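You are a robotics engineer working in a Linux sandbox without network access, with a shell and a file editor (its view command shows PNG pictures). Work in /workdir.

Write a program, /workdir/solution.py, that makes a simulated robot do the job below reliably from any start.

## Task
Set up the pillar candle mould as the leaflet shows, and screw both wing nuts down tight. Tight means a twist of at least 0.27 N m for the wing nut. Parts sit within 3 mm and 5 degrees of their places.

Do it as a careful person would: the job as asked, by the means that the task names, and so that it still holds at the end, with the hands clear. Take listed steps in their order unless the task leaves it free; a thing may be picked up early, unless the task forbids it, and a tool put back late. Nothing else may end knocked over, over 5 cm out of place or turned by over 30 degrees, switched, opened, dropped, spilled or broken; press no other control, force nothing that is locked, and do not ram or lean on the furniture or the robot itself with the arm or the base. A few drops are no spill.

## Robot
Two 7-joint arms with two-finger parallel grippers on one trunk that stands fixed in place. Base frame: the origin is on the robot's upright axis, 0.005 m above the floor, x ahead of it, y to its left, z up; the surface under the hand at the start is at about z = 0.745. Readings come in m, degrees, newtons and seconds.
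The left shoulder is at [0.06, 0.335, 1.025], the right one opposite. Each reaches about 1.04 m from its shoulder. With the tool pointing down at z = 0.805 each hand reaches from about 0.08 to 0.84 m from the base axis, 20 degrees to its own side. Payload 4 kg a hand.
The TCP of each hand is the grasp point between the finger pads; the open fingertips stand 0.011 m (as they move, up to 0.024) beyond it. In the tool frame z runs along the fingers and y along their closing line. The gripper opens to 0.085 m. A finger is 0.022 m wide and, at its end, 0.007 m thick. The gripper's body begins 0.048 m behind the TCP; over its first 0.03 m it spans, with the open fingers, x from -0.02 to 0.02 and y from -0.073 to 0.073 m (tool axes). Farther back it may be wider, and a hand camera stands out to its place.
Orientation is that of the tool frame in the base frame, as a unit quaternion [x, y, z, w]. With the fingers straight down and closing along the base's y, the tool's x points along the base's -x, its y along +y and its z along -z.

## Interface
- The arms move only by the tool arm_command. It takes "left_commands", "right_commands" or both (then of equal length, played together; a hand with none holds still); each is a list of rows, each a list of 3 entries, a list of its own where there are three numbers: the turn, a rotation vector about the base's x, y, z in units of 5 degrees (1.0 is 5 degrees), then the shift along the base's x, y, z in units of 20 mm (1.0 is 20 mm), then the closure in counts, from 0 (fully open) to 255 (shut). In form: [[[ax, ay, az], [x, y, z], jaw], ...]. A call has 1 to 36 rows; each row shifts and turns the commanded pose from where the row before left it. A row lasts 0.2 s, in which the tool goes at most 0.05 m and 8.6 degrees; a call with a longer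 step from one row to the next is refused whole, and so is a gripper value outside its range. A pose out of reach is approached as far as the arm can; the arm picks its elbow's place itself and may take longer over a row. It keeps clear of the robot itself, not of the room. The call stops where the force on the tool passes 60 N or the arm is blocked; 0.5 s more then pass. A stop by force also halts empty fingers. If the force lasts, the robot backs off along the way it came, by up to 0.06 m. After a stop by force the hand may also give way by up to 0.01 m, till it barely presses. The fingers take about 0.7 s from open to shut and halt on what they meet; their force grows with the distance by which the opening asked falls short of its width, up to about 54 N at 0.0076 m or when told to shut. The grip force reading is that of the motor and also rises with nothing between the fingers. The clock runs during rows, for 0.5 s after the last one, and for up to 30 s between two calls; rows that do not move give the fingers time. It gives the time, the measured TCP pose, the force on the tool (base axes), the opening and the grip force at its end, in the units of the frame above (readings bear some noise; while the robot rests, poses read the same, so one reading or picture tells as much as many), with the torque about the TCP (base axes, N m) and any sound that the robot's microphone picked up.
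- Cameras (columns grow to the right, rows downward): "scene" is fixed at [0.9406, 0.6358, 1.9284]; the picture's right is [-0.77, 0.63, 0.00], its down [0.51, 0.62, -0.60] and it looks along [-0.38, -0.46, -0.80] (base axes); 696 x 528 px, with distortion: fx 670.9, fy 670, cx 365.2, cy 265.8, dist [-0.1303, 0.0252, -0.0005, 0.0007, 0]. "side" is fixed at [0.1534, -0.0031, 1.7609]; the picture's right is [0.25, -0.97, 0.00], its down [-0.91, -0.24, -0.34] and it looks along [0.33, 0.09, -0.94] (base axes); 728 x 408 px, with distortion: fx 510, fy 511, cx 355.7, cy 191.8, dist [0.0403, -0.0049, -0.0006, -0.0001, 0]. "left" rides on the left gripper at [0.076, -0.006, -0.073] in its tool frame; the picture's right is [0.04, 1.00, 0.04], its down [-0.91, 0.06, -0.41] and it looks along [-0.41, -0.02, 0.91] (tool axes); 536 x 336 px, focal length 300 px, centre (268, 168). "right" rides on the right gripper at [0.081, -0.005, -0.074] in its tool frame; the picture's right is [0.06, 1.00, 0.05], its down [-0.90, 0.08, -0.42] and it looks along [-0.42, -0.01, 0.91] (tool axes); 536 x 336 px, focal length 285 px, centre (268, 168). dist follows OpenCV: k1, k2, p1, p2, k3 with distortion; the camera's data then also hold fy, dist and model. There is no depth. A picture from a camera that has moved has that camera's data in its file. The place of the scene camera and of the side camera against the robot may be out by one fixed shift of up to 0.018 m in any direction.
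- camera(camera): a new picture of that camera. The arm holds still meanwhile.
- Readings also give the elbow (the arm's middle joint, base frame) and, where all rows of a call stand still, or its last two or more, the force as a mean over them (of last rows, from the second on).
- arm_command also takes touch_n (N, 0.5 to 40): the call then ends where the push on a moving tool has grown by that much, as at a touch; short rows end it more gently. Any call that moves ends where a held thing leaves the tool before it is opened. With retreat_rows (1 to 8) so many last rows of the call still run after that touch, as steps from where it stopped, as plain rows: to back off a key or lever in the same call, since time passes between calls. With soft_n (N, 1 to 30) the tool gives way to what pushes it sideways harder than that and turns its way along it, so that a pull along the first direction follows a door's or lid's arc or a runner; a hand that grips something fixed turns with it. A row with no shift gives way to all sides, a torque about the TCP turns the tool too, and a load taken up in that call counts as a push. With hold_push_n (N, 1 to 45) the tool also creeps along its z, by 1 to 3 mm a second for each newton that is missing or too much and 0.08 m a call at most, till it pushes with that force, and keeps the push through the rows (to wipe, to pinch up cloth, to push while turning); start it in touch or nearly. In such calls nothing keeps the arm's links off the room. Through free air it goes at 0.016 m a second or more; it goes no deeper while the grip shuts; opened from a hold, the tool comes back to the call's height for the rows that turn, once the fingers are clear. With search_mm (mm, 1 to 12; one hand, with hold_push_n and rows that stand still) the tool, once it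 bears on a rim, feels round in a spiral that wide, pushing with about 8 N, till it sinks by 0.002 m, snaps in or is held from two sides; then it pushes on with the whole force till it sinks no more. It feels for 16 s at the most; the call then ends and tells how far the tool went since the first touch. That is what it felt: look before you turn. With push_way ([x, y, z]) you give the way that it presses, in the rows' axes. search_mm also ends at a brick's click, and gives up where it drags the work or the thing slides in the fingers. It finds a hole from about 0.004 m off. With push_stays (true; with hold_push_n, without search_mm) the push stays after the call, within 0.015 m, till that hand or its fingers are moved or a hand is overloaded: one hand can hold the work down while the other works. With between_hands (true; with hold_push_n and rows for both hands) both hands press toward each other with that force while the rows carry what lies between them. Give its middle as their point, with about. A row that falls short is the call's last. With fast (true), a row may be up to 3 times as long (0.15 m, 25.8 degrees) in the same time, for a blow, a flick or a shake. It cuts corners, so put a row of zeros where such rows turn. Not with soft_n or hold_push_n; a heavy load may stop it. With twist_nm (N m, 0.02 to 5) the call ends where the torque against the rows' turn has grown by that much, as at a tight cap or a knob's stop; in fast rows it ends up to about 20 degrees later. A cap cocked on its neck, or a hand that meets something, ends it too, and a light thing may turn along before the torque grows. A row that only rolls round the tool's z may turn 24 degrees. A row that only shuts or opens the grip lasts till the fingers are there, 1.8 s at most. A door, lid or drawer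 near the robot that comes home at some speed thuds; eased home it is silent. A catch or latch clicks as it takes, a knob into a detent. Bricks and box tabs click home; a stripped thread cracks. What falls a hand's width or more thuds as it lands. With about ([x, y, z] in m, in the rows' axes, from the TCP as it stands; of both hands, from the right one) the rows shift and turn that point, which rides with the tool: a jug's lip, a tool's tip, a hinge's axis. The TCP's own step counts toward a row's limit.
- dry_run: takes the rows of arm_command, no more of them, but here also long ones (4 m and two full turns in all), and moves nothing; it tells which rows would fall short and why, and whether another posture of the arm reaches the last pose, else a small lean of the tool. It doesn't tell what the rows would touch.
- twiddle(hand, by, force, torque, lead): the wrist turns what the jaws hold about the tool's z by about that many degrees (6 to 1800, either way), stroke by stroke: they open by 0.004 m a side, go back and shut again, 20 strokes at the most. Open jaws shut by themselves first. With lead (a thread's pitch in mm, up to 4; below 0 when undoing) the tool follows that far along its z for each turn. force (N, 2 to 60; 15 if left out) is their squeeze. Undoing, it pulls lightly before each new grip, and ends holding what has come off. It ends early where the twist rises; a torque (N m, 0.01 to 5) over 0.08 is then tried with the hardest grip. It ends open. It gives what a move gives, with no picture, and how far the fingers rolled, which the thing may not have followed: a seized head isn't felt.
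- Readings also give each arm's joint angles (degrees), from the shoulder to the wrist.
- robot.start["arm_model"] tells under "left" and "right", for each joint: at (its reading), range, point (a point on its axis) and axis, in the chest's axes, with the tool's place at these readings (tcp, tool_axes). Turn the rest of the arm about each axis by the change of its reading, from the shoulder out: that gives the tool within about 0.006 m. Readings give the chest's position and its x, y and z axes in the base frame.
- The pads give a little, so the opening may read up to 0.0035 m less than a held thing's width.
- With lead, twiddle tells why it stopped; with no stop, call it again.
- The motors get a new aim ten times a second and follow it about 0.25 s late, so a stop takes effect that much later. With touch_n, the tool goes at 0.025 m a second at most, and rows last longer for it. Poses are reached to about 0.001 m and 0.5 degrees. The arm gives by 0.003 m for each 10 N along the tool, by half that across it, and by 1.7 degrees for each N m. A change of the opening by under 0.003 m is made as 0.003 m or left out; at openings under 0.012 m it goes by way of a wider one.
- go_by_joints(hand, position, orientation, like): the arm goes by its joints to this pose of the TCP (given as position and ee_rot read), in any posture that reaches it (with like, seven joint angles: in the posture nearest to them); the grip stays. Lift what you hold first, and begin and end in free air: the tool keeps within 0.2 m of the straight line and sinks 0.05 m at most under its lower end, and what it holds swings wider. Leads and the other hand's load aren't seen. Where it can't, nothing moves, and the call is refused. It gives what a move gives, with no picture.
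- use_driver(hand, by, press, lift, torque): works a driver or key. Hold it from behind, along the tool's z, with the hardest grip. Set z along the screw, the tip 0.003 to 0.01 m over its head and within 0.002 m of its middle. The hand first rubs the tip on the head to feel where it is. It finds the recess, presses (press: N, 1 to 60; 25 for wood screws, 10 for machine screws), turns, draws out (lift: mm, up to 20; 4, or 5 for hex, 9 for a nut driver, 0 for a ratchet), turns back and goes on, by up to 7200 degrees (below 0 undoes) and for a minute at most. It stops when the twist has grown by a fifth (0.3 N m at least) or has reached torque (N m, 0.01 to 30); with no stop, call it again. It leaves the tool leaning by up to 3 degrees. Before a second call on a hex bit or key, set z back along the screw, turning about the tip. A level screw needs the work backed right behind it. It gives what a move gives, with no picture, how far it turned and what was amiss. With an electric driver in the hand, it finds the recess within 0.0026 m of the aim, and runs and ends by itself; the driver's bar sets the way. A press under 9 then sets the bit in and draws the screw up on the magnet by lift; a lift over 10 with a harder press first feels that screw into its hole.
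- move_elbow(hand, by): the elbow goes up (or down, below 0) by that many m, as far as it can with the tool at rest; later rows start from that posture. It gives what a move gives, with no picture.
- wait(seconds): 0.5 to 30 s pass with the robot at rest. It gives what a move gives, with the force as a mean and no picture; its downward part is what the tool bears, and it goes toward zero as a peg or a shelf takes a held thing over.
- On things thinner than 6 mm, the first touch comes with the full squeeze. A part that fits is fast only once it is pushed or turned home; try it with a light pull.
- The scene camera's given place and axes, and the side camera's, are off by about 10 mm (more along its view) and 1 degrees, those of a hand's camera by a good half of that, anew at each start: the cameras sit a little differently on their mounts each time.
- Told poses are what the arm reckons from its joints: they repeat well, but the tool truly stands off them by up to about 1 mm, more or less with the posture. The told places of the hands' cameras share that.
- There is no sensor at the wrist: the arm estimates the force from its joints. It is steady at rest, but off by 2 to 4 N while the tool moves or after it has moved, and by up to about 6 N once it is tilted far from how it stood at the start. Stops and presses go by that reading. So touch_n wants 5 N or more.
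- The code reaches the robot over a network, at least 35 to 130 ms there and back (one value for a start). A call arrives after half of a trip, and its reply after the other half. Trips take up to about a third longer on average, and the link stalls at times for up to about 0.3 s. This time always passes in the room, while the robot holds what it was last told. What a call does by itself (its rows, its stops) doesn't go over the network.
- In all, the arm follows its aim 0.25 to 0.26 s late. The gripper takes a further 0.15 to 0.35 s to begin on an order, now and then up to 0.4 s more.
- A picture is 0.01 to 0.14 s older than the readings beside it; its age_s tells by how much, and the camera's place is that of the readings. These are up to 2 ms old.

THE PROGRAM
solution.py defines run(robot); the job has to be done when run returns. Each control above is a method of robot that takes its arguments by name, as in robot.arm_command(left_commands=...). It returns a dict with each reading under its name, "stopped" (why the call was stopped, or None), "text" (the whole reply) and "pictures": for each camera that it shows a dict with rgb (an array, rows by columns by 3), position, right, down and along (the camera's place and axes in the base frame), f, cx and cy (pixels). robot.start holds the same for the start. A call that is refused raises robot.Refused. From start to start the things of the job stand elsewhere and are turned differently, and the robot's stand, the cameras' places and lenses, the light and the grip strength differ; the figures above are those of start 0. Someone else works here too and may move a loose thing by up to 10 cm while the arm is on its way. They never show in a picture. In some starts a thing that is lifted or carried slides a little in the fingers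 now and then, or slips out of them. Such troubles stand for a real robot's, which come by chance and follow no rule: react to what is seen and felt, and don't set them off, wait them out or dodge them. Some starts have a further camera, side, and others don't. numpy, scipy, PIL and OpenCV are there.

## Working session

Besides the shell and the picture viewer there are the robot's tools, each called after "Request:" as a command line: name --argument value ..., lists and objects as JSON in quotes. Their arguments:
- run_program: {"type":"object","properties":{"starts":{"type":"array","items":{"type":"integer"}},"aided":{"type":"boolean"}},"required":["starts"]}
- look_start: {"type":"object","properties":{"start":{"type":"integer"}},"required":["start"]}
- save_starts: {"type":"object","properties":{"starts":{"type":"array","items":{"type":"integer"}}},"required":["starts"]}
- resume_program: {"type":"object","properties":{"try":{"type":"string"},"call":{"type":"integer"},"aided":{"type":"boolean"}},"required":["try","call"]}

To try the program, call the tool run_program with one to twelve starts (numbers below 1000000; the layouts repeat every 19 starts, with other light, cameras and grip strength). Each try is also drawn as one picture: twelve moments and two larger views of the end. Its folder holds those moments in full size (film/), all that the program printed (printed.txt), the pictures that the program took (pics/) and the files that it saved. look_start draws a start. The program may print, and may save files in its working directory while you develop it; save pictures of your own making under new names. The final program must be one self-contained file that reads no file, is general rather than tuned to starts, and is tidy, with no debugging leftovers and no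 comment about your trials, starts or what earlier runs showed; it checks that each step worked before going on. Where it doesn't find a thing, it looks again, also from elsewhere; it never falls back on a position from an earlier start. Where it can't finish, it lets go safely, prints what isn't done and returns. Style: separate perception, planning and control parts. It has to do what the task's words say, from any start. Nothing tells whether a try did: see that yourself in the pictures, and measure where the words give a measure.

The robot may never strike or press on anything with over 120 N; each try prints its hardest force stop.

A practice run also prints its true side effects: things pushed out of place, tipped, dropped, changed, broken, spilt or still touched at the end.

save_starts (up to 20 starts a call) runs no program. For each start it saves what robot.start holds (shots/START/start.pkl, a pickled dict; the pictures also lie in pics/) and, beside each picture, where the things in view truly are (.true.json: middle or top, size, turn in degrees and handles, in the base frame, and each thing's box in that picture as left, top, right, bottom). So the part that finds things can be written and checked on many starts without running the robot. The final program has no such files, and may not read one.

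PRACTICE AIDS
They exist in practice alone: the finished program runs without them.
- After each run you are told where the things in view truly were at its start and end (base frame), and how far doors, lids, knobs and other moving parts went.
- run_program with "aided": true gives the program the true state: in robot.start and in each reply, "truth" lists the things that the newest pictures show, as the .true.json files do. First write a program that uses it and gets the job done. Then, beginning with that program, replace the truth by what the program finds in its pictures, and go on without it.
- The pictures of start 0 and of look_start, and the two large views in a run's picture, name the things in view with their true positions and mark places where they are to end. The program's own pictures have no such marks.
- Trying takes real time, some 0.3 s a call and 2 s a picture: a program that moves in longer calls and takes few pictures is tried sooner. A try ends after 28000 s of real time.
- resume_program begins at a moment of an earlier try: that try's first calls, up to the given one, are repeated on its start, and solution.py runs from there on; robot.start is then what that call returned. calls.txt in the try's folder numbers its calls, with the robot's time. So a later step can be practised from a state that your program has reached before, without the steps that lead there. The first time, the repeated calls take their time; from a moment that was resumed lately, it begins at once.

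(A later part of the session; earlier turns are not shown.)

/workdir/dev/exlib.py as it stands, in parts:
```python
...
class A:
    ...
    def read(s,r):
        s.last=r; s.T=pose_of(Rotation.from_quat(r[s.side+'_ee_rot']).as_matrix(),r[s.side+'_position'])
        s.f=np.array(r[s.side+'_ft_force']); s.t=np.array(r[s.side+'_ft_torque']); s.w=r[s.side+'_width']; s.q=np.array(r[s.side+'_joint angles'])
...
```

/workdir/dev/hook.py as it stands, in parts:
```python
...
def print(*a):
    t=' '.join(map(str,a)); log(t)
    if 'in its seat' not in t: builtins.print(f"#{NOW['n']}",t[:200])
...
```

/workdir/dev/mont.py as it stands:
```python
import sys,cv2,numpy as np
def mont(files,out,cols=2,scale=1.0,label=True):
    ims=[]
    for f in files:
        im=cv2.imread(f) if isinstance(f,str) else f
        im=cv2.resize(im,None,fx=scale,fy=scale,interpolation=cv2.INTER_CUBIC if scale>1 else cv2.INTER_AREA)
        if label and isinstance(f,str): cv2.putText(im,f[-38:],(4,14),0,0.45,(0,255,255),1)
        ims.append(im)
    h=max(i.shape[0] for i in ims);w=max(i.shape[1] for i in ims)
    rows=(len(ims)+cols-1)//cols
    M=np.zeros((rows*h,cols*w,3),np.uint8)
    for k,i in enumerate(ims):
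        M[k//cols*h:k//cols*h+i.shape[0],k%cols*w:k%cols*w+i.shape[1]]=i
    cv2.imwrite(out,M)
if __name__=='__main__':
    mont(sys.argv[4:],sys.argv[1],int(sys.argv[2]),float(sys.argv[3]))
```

Request:
run_program --starts '[211,212,213,214,215,216,217,218,219,220,221,222]'

```text
start 211: the program ran to its end; ended at 1089 s after 682 calls; force stops 0; side effects: none; picture: runs/066_start211/film.png
truly, at the start (base frame, m): mould base middle [0.551, 0.136, 0.812], turned -145.0 degrees; wick pin middle [0.53, 0.468, 0.816], turned 166.0 degrees; mould half middle [0.392, 0.373, 0.807], turned 97.0 degrees; mould half middle [0.542, 0.336, 0.807], turned 140.0 degrees; clamp band middle [0.446, -0.133, 0.77], turned 146.0 degrees; top bar middle [0.627, -0.139, 0.772], turned -90.0 degrees; wing nut middle [0.456, -0.25, 0.765], turned -106.0 degrees; wing nut middle [0.533, -0.252, 0.765], turned 70.0 degrees; mould half board middle [0.48, 0.449, 0.753], turned -84.0 degrees; mould clamp board middle [0.546, -0.139, 0.758], turned -90.0 degrees; mould leaflet middle [0.783, 0.179, 0.881], turned -83.0 degrees
truly, at the end (base frame, m): mould base middle [0.552, 0.138, 0.812], turned -145.0 degrees; wick pin middle [0.553, 0.138, 0.813], turned 142.0 degrees; mould half middle [0.563, 0.146, 0.808], turned 35.0 degrees; mould half middle [0.541, 0.13, 0.808], turned -145.0 degrees; clamp band middle [0.552, 0.138, 0.814], turned -145.0 degrees; top bar middle [0.552, 0.138, 0.862], turned -145.0 degrees; wing nut middle [0.602, 0.172, 0.877], turned -177.0 degrees; wing nut middle [0.503, 0.103, 0.877], turned 57.0 degrees
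A pin is in its seat.
A half is in its seat.
A half is in its seat.
A band is in its seat.
A bar is in its seat.
A wing nut is tight.
A wing nut is tight.
The mould is set up and both wing nuts are tight.

start 212: the program ran to its end; ended at 981 s after 637 calls; force stops 0; side effects: none; picture: runs/066_start212/film.png
truly, at the start (base frame, m): mould base middle [0.544, -0.131, 0.819], turned 72.0 degrees; wick pin middle [0.66, 0.142, 0.824], turned 87.0 degrees; mould half middle [0.533, 0.188, 0.815], turned 35.0 degrees; mould half middle [0.501, 0.105, 0.815], turned -120.0 degrees; clamp band middle [0.417, -0.278, 0.779], turned 124.0 degrees; top bar middle [0.579, -0.395, 0.782], turned 42.0 degrees; wing nut middle [0.632, -0.435, 0.774], turned 94.0 degrees; wing nut middle [0.514, -0.396, 0.774], turned -23.0 degrees; mould clamp board middle [0.512, -0.379, 0.767], turned -108.0 degrees; mould half board middle [0.566, 0.188, 0.762], turned -110.0 degrees
truly, at the end (base frame, m): mould base middle [0.547, -0.131, 0.819], turned 71.0 degrees; mould half middle [0.551, -0.118, 0.816], turned 71.0 degrees; mould half middle [0.543, -0.143, 0.816], turned -109.0 degrees; clamp band middle [0.547, -0.131, 0.821], turned -109.0 degrees; top bar middle [0.546, -0.131, 0.868], turned 71.0 degrees; wing nut middle [0.527, -0.186, 0.883], turned -58.0 degrees; wing nut middle [0.566, -0.075, 0.883], turned 141.0 degrees
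A pin is in its seat.
A half is in its seat.
A half is in its seat.
A band is in its seat.
A bar is in its seat.
A wing nut is tight.
A wing nut is tight.
The mould is set up and both wing nuts are tight.

start 213: the program ran to its end; ended at 1108 s after 697 calls; force stops 0; side effects: none; picture: runs/066_start213/film.png
truly, at the start (base frame, m): mould base middle [0.464, -0.015, 0.824], turned -151.0 degrees; wick pin middle [0.542, 0.374, 0.829], turned -9.0 degrees; mould half middle [0.417, 0.239, 0.819], turned 13.0 degrees; mould half middle [0.432, 0.408, 0.819], turned 145.0 degrees; clamp band middle [0.441, -0.267, 0.78], turned 76.0 degrees; top bar middle [0.559, -0.299, 0.78], turned -157.0 degrees; wing nut middle [0.362, -0.29, 0.775], turned 82.0 degrees; wing nut middle [0.621, -0.344, 0.764], turned 30.0 degrees; mould clamp board middle [0.48, -0.267, 0.767], turned -105.0 degrees; mould half board middle [0.519, 0.282, 0.763], turned -94.0 degrees; mould leaflet middle [0.787, -0.017, 0.89], turned -96.0 degrees
truly, at the end (base frame, m): mould base middle [0.464, -0.015, 0.824], turned -151.0 degrees; wick pin middle [0.464, -0.015, 0.826], turned -70.0 degrees; mould half middle [0.477, -0.008, 0.821], turned 29.0 degrees; mould half middle [0.452, -0.022, 0.821], turned -151.0 degrees; clamp band middle [0.465, -0.015, 0.827], turned 29.0 degrees; top bar middle [0.464, -0.015, 0.877], turned -151.0 degrees; wing nut middle [0.52, 0.016, 0.893], turned -58.0 degrees; wing nut middle [0.409, -0.045, 0.893], turned 121.0 degrees; mould clamp board middle [0.48, -0.267, 0.767], turned -105.0 degrees
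A pin is in its seat.
A half is in its seat.
A half is in its seat.
A band is in its seat.
A bar is in its seat.
A wing nut is tight.
A wing nut is tight.
The mould is set up and both wing nuts are tight.

start 214: the program ran to its end; ended at 1062 s after 667 calls; force stops 0; side effects: none; picture: runs/066_start214/film.png
truly, at the start (base frame, m): mould base middle [0.64, 0.13, 0.805], turned 149.0 degrees; wick pin middle [0.462, 0.272, 0.81], turned 93.0 degrees; mould half middle [0.57, 0.487, 0.802], turned -93.0 degrees; mould half middle [0.503, 0.374, 0.802], turned -168.0 degrees; clamp band middle [0.466, -0.118, 0.765], turned -22.0 degrees; top bar middle [0.68, -0.136, 0.768], turned -94.0 degrees; wing nut middle [0.637, -0.256, 0.761], turned -5.0 degrees; wing nut middle [0.577, -0.118, 0.761], turned -130.0 degrees; mould half board middle [0.54, 0.401, 0.749], turned -80.0 degrees; mould clamp board middle [0.601, -0.13, 0.753], turned -94.0 degrees
truly, at the end (base frame, m): mould base middle [0.639, 0.131, 0.805], turned 148.0 degrees; wick pin middle [0.639, 0.132, 0.807], turned 73.0 degrees; mould half middle [0.651, 0.124, 0.802], turned -33.0 degrees; mould half middle [0.629, 0.139, 0.802], turned 147.0 degrees; clamp band middle [0.64, 0.131, 0.808], turned -33.0 degrees; top bar middle [0.64, 0.131, 0.854], turned -32.0 degrees; wing nut middle [0.689, 0.1, 0.869], turned -20.0 degrees; wing nut middle [0.59, 0.163, 0.869], turned 159.0 degrees
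A pin is in its seat.
A half is in its seat.
A half is in its seat.
A band is in its seat.
A bar is in its seat.
A wing nut is tight.
A wing nut is tight.
The mould is set up and both wing nuts are tight.

start 215: the program ran to its end; ended at 928 s after 616 calls; force stops 0; side effects: none; picture: runs/066_start215/film.png
truly, at the start (base frame, m): mould base middle [0.492, 0.053, 0.814], turned 114.0 degrees; wick pin middle [0.383, 0.384, 0.818], turned -74.0 degrees; mould half middle [0.4, 0.226, 0.81], turned 104.0 degrees; mould half middle [0.516, 0.202, 0.81], turned -116.0 degrees; clamp band middle [0.476, -0.378, 0.773], turned -90.0 degrees; top bar middle [0.611, -0.253, 0.775], turned -73.0 degrees; wing nut middle [0.573, -0.382, 0.768], turned 103.0 degrees; wing nut middle [0.51, -0.155, 0.769], turned 148.0 degrees; mould clamp board middle [0.544, -0.275, 0.761], turned -80.0 degrees; mould half board middle [0.494, 0.329, 0.758], turned -79.0 degrees; mould leaflet middle [0.793, 0.038, 0.885], turned -84.0 degrees
truly, at the end (base frame, m): mould base middle [0.492, 0.053, 0.814], turned 113.0 degrees; wick pin middle [0.492, 0.053, 0.815], turned -98.0 degrees; mould half middle [0.487, 0.066, 0.81], turned 113.0 degrees; mould half middle [0.497, 0.041, 0.81], turned -67.0 degrees; clamp band middle [0.492, 0.054, 0.816], turned -67.0 degrees; top bar middle [0.492, 0.053, 0.862], turned -67.0 degrees; wing nut middle [0.515, 0.0, 0.877], turned -162.0 degrees; wing nut middle [0.469, 0.106, 0.877], turned 130.0 degrees
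A pin is in its seat.
A half is in its seat.
A half is in its seat.
A band is in its seat.
A bar is in its seat.
A wing nut is tight.
A wing nut is tight.
The mould is set up and both wing nuts are tight.

start 216: the program ran to its end; ended at 1289 s after 830 calls; force stops 0; side effects: none; picture: runs/066_start216/film.png
truly, at the start (base frame, m): mould base middle [0.608, -0.101, 0.808], turned 161.0 degrees; wick pin middle [0.683, 0.164, 0.813], turned -101.0 degrees; mould half middle [0.531, 0.287, 0.804], turned -38.0 degrees; mould half middle [0.602, 0.034, 0.759], turned -19.0 degrees; clamp band middle [0.486, -0.426, 0.768], turned 35.0 degrees; top bar middle [0.626, -0.369, 0.771], turned -91.0 degrees; wing nut middle [0.596, -0.214, 0.752], turned 47.0 degrees; wing nut middle [0.397, -0.428, 0.752], turned 75.0 degrees; mould clamp board middle [0.549, -0.367, 0.756], turned -91.0 degrees; mould half board middle [0.603, 0.239, 0.751], turned -98.0 degrees
truly, at the end (base frame, m): mould base middle [0.612, -0.1, 0.808], turned 161.0 degrees; wick pin middle [0.612, -0.099, 0.809], turned -119.0 degrees; mould half middle [0.624, -0.104, 0.805], turned -19.0 degrees; mould half middle [0.599, -0.095, 0.805], turned 161.0 degrees; clamp band middle [0.611, -0.1, 0.81], turned -19.0 degrees; top bar middle [0.611, -0.1, 0.857], turned 161.0 degrees; wing nut middle [0.668, -0.119, 0.872], turned -111.0 degrees; wing nut middle [0.556, -0.08, 0.872], turned 66.0 degrees
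A pin is in its seat.
A half is in its seat.
A half is in its seat.
A band is in its seat.
A bar is in its seat.
Setback: the nut is not where it was thought to be.
A wing nut is tight.
A wing nut is tight.
The mould is set up and both wing nuts are tight.

start 217: the program ran to its end; ended at 1015 s after 615 calls; force stops 0; side effects: none; picture: runs/066_start217/film.png
truly, at the start (base frame, m): mould base middle [0.518, -0.137, 0.822], turned 160.0 degrees; wick pin middle [0.557, 0.172, 0.827], turned 50.0 degrees; mould half middle [0.565, 0.061, 0.818], turned -48.0 degrees; mould half middle [0.432, 0.245, 0.818], turned -98.0 degrees; clamp band middle [0.352, -0.443, 0.781], turned 147.0 degrees; top bar middle [0.559, -0.368, 0.784], turned 86.0 degrees; wing nut middle [0.443, -0.289, 0.776], turned -143.0 degrees; wing nut middle [0.425, -0.411, 0.776], turned -134.0 degrees; mould clamp board middle [0.47, -0.393, 0.768], turned -72.0 degrees; mould half board middle [0.464, 0.148, 0.764], turned -82.0 degrees; mould leaflet middle [0.751, -0.119, 0.891], turned -91.0 degrees
truly, at the end (base frame, m): mould base middle [0.519, -0.136, 0.822], turned 161.0 degrees; wick pin middle [0.519, -0.137, 0.824], turned 14.0 degrees; mould half middle [0.531, -0.141, 0.819], turned -20.0 degrees; mould half middle [0.506, -0.131, 0.819], turned 160.0 degrees; clamp band middle [0.519, -0.136, 0.825], turned 160.0 degrees; top bar middle [0.519, -0.136, 0.873], turned -20.0 degrees; wing nut middle [0.576, -0.157, 0.888], turned -106.0 degrees; wing nut middle [0.462, -0.116, 0.888], turned -96.0 degrees; black bag middle [0.188, 0.714, 0.957], its own corners [[0.053, 0.52, 0.957], [0.316, 0.516, 0.959], [0.323, 0.916, 0.956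], [0.059, 0.92, 0.956]], 100% lying open; mould clamp board middle [0.47, -0.393, 0.768], turned -72.0 degrees
A pin is in its seat.
A half is in its seat.
A half is in its seat.
A band is in its seat.
A bar is in its seat.
A wing nut is tight.
A wing nut is tight.
The mould is set up and both wing nuts are tight.

start 218: the program ran to its end; ended at 1133 s after 734 calls; force stops 0; side effects: none; picture: runs/066_start218/film.png
truly, at the start (base frame, m): mould base middle [0.577, 0.153, 0.808], turned -164.0 degrees; wick pin middle [0.412, 0.509, 0.814], turned 102.0 degrees; mould half middle [0.517, 0.48, 0.806], turned -84.0 degrees; mould half middle [0.578, 0.329, 0.806], turned -119.0 degrees; clamp band middle [0.453, -0.232, 0.77], turned 61.0 degrees; top bar middle [0.681, -0.182, 0.773], turned -76.0 degrees; wing nut middle [0.474, -0.161, 0.766], turned 169.0 degrees; wing nut middle [0.574, -0.162, 0.766], turned 99.0 degrees; mould half board middle [0.532, 0.434, 0.754], turned -97.0 degrees; mould clamp board middle [0.598, -0.202, 0.758], turned -76.0 degrees
truly, at the end (base frame, m): mould base middle [0.578, 0.153, 0.808], turned -164.0 degrees; wick pin middle [0.577, 0.153, 0.81], turned 104.0 degrees; mould half middle [0.59, 0.157, 0.805], turned 16.0 degrees; mould half middle [0.565, 0.15, 0.805], turned -164.0 degrees; clamp band middle [0.578, 0.153, 0.811], turned -164.0 degrees; top bar middle [0.578, 0.153, 0.856], turned -164.0 degrees; wing nut middle [0.523, 0.137, 0.871], turned 160.0 degrees; wing nut middle [0.633, 0.169, 0.871], turned 91.0 degrees
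Setback: the part left the fingers.
A pin is in its seat.
A half is in its seat.
A half is in its seat.
A band is in its seat.
A bar is in its seat.
A wing nut is tight.
A wing nut is tight.
The mould is set up and both wing nuts are tight.

start 219: the program ran to its end; ended at 1036 s after 669 calls; force stops 0; side effects: none; picture: runs/066_start219/film.png
truly, at the start (base frame, m): mould base middle [0.441, -0.042, 0.815], turned -100.0 degrees; wick pin middle [0.396, 0.144, 0.82], turned -162.0 degrees; mould half middle [0.521, 0.188, 0.81], turned -33.0 degrees; mould half middle [0.568, 0.321, 0.81], turned 44.0 degrees; clamp band middle [0.396, -0.226, 0.769], turned 133.0 degrees; top bar middle [0.5, -0.344, 0.769], turned 24.0 degrees; wing nut middle [0.433, -0.468, 0.765], turned -2.0 degrees; wing nut middle [0.516, -0.239, 0.763], turned -92.0 degrees; mould clamp board middle [0.43, -0.355, 0.757], turned -99.0 degrees; mould half board middle [0.472, 0.221, 0.754], turned -105.0 degrees; mould leaflet middle [0.716, -0.101, 0.881], turned -92.0 degrees
truly, at the end (base frame, m): mould base middle [0.442, -0.041, 0.815], turned -100.0 degrees; wick pin middle [0.442, -0.041, 0.817], turned 172.0 degrees; mould half middle [0.445, -0.026, 0.812], turned 80.0 degrees; mould half middle [0.44, -0.055, 0.812], turned -100.0 degrees; clamp band middle [0.442, -0.04, 0.818], turned -100.0 degrees; top bar middle [0.442, -0.04, 0.868], turned 80.0 degrees; wing nut middle [0.453, 0.022, 0.884], turned 68.0 degrees; wing nut middle [0.431, -0.103, 0.884], turned 56.0 degrees; mould clamp board middle [0.43, -0.355, 0.757], turned -99.0 degrees
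A pin is in its seat.
A half is in its seat.
A half is in its seat.
A band is in its seat.
Setback: the bar is no longer where it was.
A bar is in its seat.
A wing nut is tight.
A wing nut is tight.
The mould is set up and both wing nuts are tight.

start 220: the program ran to its end; ended at 1006 s after 644 calls; force stops 0; side effects: none; picture: runs/066_start220/film.png
truly, at the start (base frame, m): mould base middle [0.444, -0.151, 0.819], turned -122.0 degrees; wick pin middle [0.387, 0.237, 0.823], turned 26.0 degrees; mould half middle [0.598, 0.148, 0.814], turned -2.0 degrees; mould half middle [0.374, 0.133, 0.814], turned 44.0 degrees; clamp band middle [0.516, -0.329, 0.776], turned -98.0 degrees; top bar middle [0.55, -0.461, 0.776], turned -137.0 degrees; wing nut middle [0.388, -0.41, 0.771], turned 49.0 degrees; wing nut middle [0.429, -0.497, 0.771], turned 15.0 degrees; mould clamp board middle [0.473, -0.44, 0.764], turned -93.0 degrees; mould leaflet middle [0.757, -0.151, 0.888], turned -94.0 degrees; mould half board middle [0.478, 0.145, 0.76], turned -97.0 degrees
truly, at the end (base frame, m): mould base middle [0.444, -0.15, 0.819], turned -123.0 degrees; wick pin middle [0.445, -0.15, 0.82], turned -7.0 degrees; mould half middle [0.437, -0.161, 0.816], turned -123.0 degrees; mould half middle [0.452, -0.138, 0.816], turned 57.0 degrees; clamp band middle [0.445, -0.15, 0.821], turned -123.0 degrees; top bar middle [0.445, -0.15, 0.869], turned -123.0 degrees; wing nut middle [0.477, -0.099, 0.885], turned -157.0 degrees; wing nut middle [0.411, -0.201, 0.885], turned 13.0 degrees; black bag middle [0.231, 0.713, 0.953], its own corners [[0.087, 0.526, 0.953], [0.35, 0.51, 0.956], [0.375, 0.908, 0.953], [0.112, 0.925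, 0.953]], 100% lying open
A pin is in its seat.
A half is in its seat.
A half is in its seat.
A band is in its seat.
A bar is in its seat.
A wing nut is tight.
A wing nut is tight.
The mould is set up and both wing nuts are tight.

start 221: the program ran to its end; ended at 1193 s after 725 calls; force stops 0; side effects: none; picture: runs/066_start221/film.png
truly, at the start (base frame, m): mould base middle [0.581, -0.038, 0.82], turned 15.0 degrees; wick pin middle [0.659, 0.268, 0.825], turned 163.0 degrees; mould half middle [0.563, 0.327, 0.816], turned -63.0 degrees; mould half middle [0.531, 0.268, 0.816], turned 14.0 degrees; clamp band middle [0.558, -0.218, 0.78], turned 127.0 degrees; top bar middle [0.632, -0.334, 0.779], turned -38.0 degrees; wing nut middle [0.437, -0.416, 0.775], turned -11.0 degrees; wing nut middle [0.458, -0.222, 0.775], turned -17.0 degrees; mould clamp board middle [0.567, -0.323, 0.768], turned -98.0 degrees; mould half board middle [0.654, 0.272, 0.764], turned -98.0 degrees
truly, at the end (base frame, m): mould base middle [0.581, -0.037, 0.82], turned 15.0 degrees; wick pin middle [0.581, -0.037, 0.821], turned 118.0 degrees; mould half middle [0.569, -0.041, 0.817], turned -165.0 degrees; mould half middle [0.594, -0.034, 0.817], turned 15.0 degrees; clamp band middle [0.581, -0.037, 0.822], turned -165.0 degrees; top bar middle [0.581, -0.037, 0.868], turned -165.0 degrees; wing nut middle [0.637, -0.022, 0.883], turned -33.0 degrees; wing nut middle [0.525, -0.052, 0.883], turned 147.0 degrees
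A pin is in its seat.
A half is in its seat.
A half is in its seat.
A band is in its seat.
Setback: the bar is no longer where it was.
A bar is in its seat.
A wing nut is tight.
A wing nut is tight.
The mould is set up and both wing nuts are tight.

start 222: the program ran to its end; ended at 983 s after 612 calls; force stops 0; side effects: none; picture: runs/066_start222/film.png
truly, at the start (base frame, m): mould base middle [0.524, -0.129, 0.821], turned -99.0 degrees; wick pin middle [0.53, 0.095, 0.826], turned 24.0 degrees; mould half middle [0.482, 0.238, 0.817], turned 143.0 degrees; mould half middle [0.391, 0.107, 0.817], turned -132.0 degrees; clamp band middle [0.391, -0.379, 0.78], turned -65.0 degrees; top bar middle [0.587, -0.368, 0.782], turned -86.0 degrees; wing nut middle [0.382, -0.286, 0.775], turned 63.0 degrees; wing nut middle [0.483, -0.527, 0.765], turned 173.0 degrees; mould half board middle [0.514, 0.143, 0.764], turned -97.0 degrees; mould clamp board middle [0.507, -0.374, 0.768], turned -86.0 degrees; mould leaflet middle [0.795, -0.123, 0.891], turned -94.0 degrees
truly, at the end (base frame, m): mould base middle [0.524, -0.128, 0.821], turned -99.0 degrees; wick pin middle [0.524, -0.128, 0.823], turned -15.0 degrees; mould half middle [0.527, -0.115, 0.818], turned 81.0 degrees; mould half middle [0.523, -0.142, 0.818], turned -99.0 degrees; clamp band middle [0.525, -0.128, 0.824], turned 81.0 degrees; top bar middle [0.525, -0.128, 0.871], turned -99.0 degrees; wing nut middle [0.515, -0.187, 0.886], turned 119.0 degrees; wing nut middle [0.534, -0.07, 0.886], turned 136.0 degrees; black bag middle [0.257, 0.709, 0.957], its own corners [[0.116, 0.52, 0.957], [0.379, 0.507, 0.96], [0.399, 0.906, 0.957], [0.135, 0.919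, 0.957]], 100% lying open
Setback: the pin is sliding out of the fingers.
A pin is in its seat.
A half is in its seat.
A half is in its seat.
A band is in its seat.
A bar is in its seat.
A wing nut is tight.
A wing nut is tight.
The mould is set up and both wing nuts are tight.
```

Request:
run_program --starts '[207]'

```text
start 207: the program ran to its end; ended at 1019 s after 652 calls; force stops 0; side effects: none; picture: runs/067_start207/film.png
truly, at the start (base frame, m): mould base middle [0.627, -0.06, 0.82], turned 40.0 degrees; wick pin middle [0.749, 0.293, 0.824], turned -15.0 degrees; mould half middle [0.679, 0.142, 0.815], turned -69.0 degrees; mould half middle [0.584, 0.319, 0.815], turned -23.0 degrees; clamp band middle [0.465, -0.402, 0.776], turned 173.0 degrees; top bar middle [0.64, -0.357, 0.778], turned -103.0 degrees; wing nut middle [0.416, -0.307, 0.765], turned 69.0 degrees; wing nut middle [0.675, -0.398, 0.772], turned -129.0 degrees; mould clamp board middle [0.565, -0.34, 0.764], turned -103.0 degrees; mould half board middle [0.618, 0.22, 0.759], turned -103.0 degrees
truly, at the end (base frame, m): mould base middle [0.627, -0.06, 0.82], turned 40.0 degrees; wick pin middle [0.627, -0.059, 0.821], turned -51.0 degrees; mould half middle [0.616, -0.069, 0.816], turned -140.0 degrees; mould half middle [0.638, -0.05, 0.816], turned 40.0 degrees; clamp band middle [0.627, -0.06, 0.822], turned -140.0 degrees; top bar middle [0.627, -0.06, 0.872], turned -140.0 degrees; wing nut middle [0.674, -0.019, 0.888], turned 80.0 degrees; wing nut middle [0.579, -0.1, 0.888], turned 78.0 degrees
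A pin is in its seat.
Setback: the half is sliding out of the fingers.
A half is in its seat.
A half is in its seat.
Setback: the band is not where it was thought to be.
A band is in its seat.
A bar is in its seat.
A wing nut is tight.
A wing nut is tight.
The mould is set up and both wing nuts are tight.
```

```bash
cd /workdir && cmp solution.py dev/final_v8.py && echo same; sed -n 1,32p solution.py; grep -n -i "open(\|pickle\|truth\|imwrite\|debug\|TODO\|trial\|start [0-9]\|sleep\|np.load\|np.save" solution.py; python3 - <<'E'
import ast,re,collections
s=open('solution.py').read(); t=ast.parse(s); c=collections.Counter(re.findall(r'\w+',s))
names=[n.name for n in ast.walk(t) if isinstance(n,(ast.FunctionDef,ast.ClassDef))]+[a.asname or a.name for n in t.body if isinstance(n,(ast.Import,ast.ImportFrom)) for a in n.names]+[x.id for n in t.body if isinstance(n,ast.Assign) for x in ast.walk(n.targets[0]) if isinstance(x,ast.Name)]
print('unused:',[n for n in names if c[n]<2 and not n.startswith('__')]); print('triple blanks',len(re.findall(r'\n\n\n\n',s)),'longest',max(map(len,s.split('\n'))))
E
A=$(ls runs/066_start212/pics/*_right.png | sort -V | tail -1); B=$(ls runs/066_start218/pics/*_left.png | sort -V | sed -n '12,19p'); python3 dev/mont.py view/m1.png 3 0.8 $A $B
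```

```text
same
"""Sets up the pillar candle mould: wick pin, two halves, clamp band, top bar, and two wing nuts screwed tight.

Perception fits models of the parts to the edges in the hand cameras' pictures. Planning chooses views, grasps
and clear ways, with stops on the table where a part has to be turned over. Control moves the arms and feels for
contact. The job goes through the parts in the leaflet's order and looks at each in its seat before it goes on.
"""

import contextlib
import copy
import heapq
import itertools
from dataclasses import dataclass
from functools import cached_property, lru_cache

import cv2
import numpy as np
from scipy import ndimage
from scipy.spatial import ConvexHull
from scipy.spatial.transform import Rotation

cv2.setNumThreads(1)

MM = 1e-3
X, Y, Z = np.eye(3)


class Trouble(Exception):
    """A step did not work out."""


# ======================================================================
# Geometry: poses are 4 x 4 matrices, lengths metres, angles degrees
unused: ['run']
triple blanks 0 longest 120
```

View /workdir/view/m1.png

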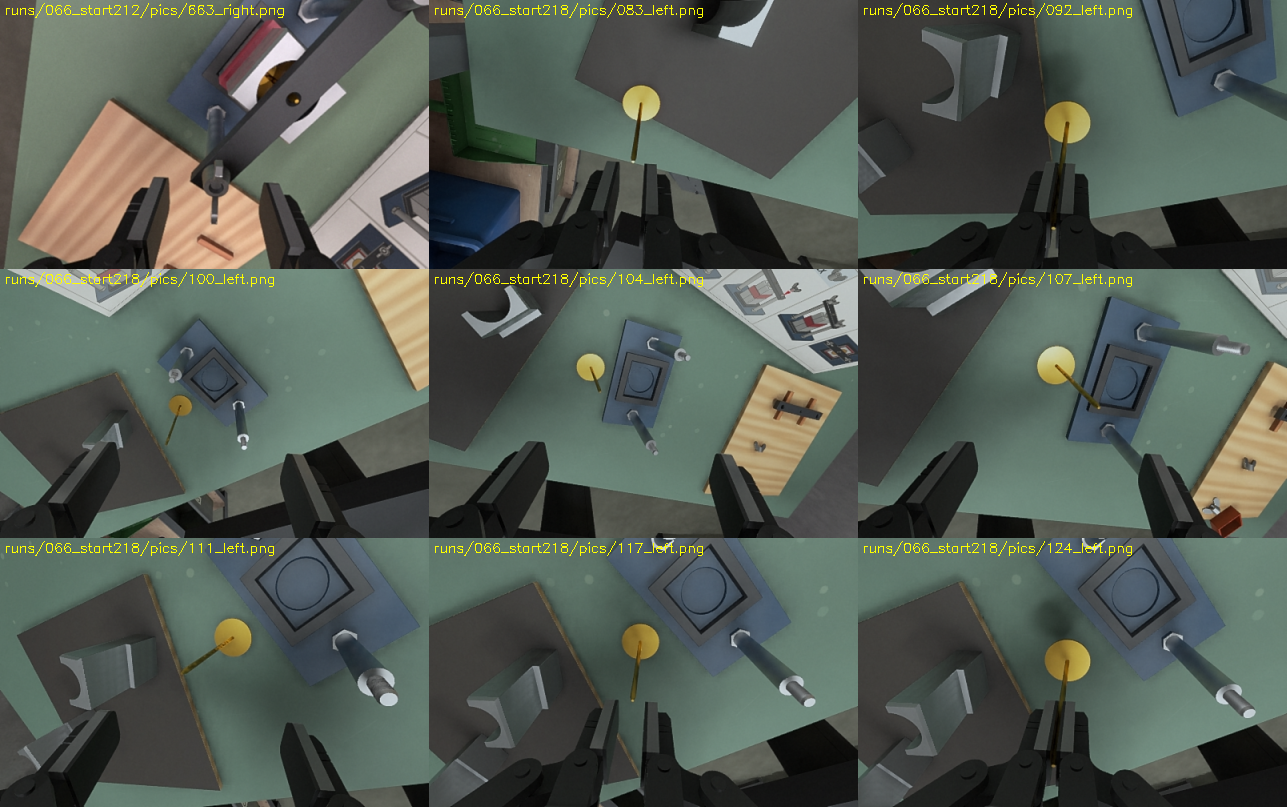

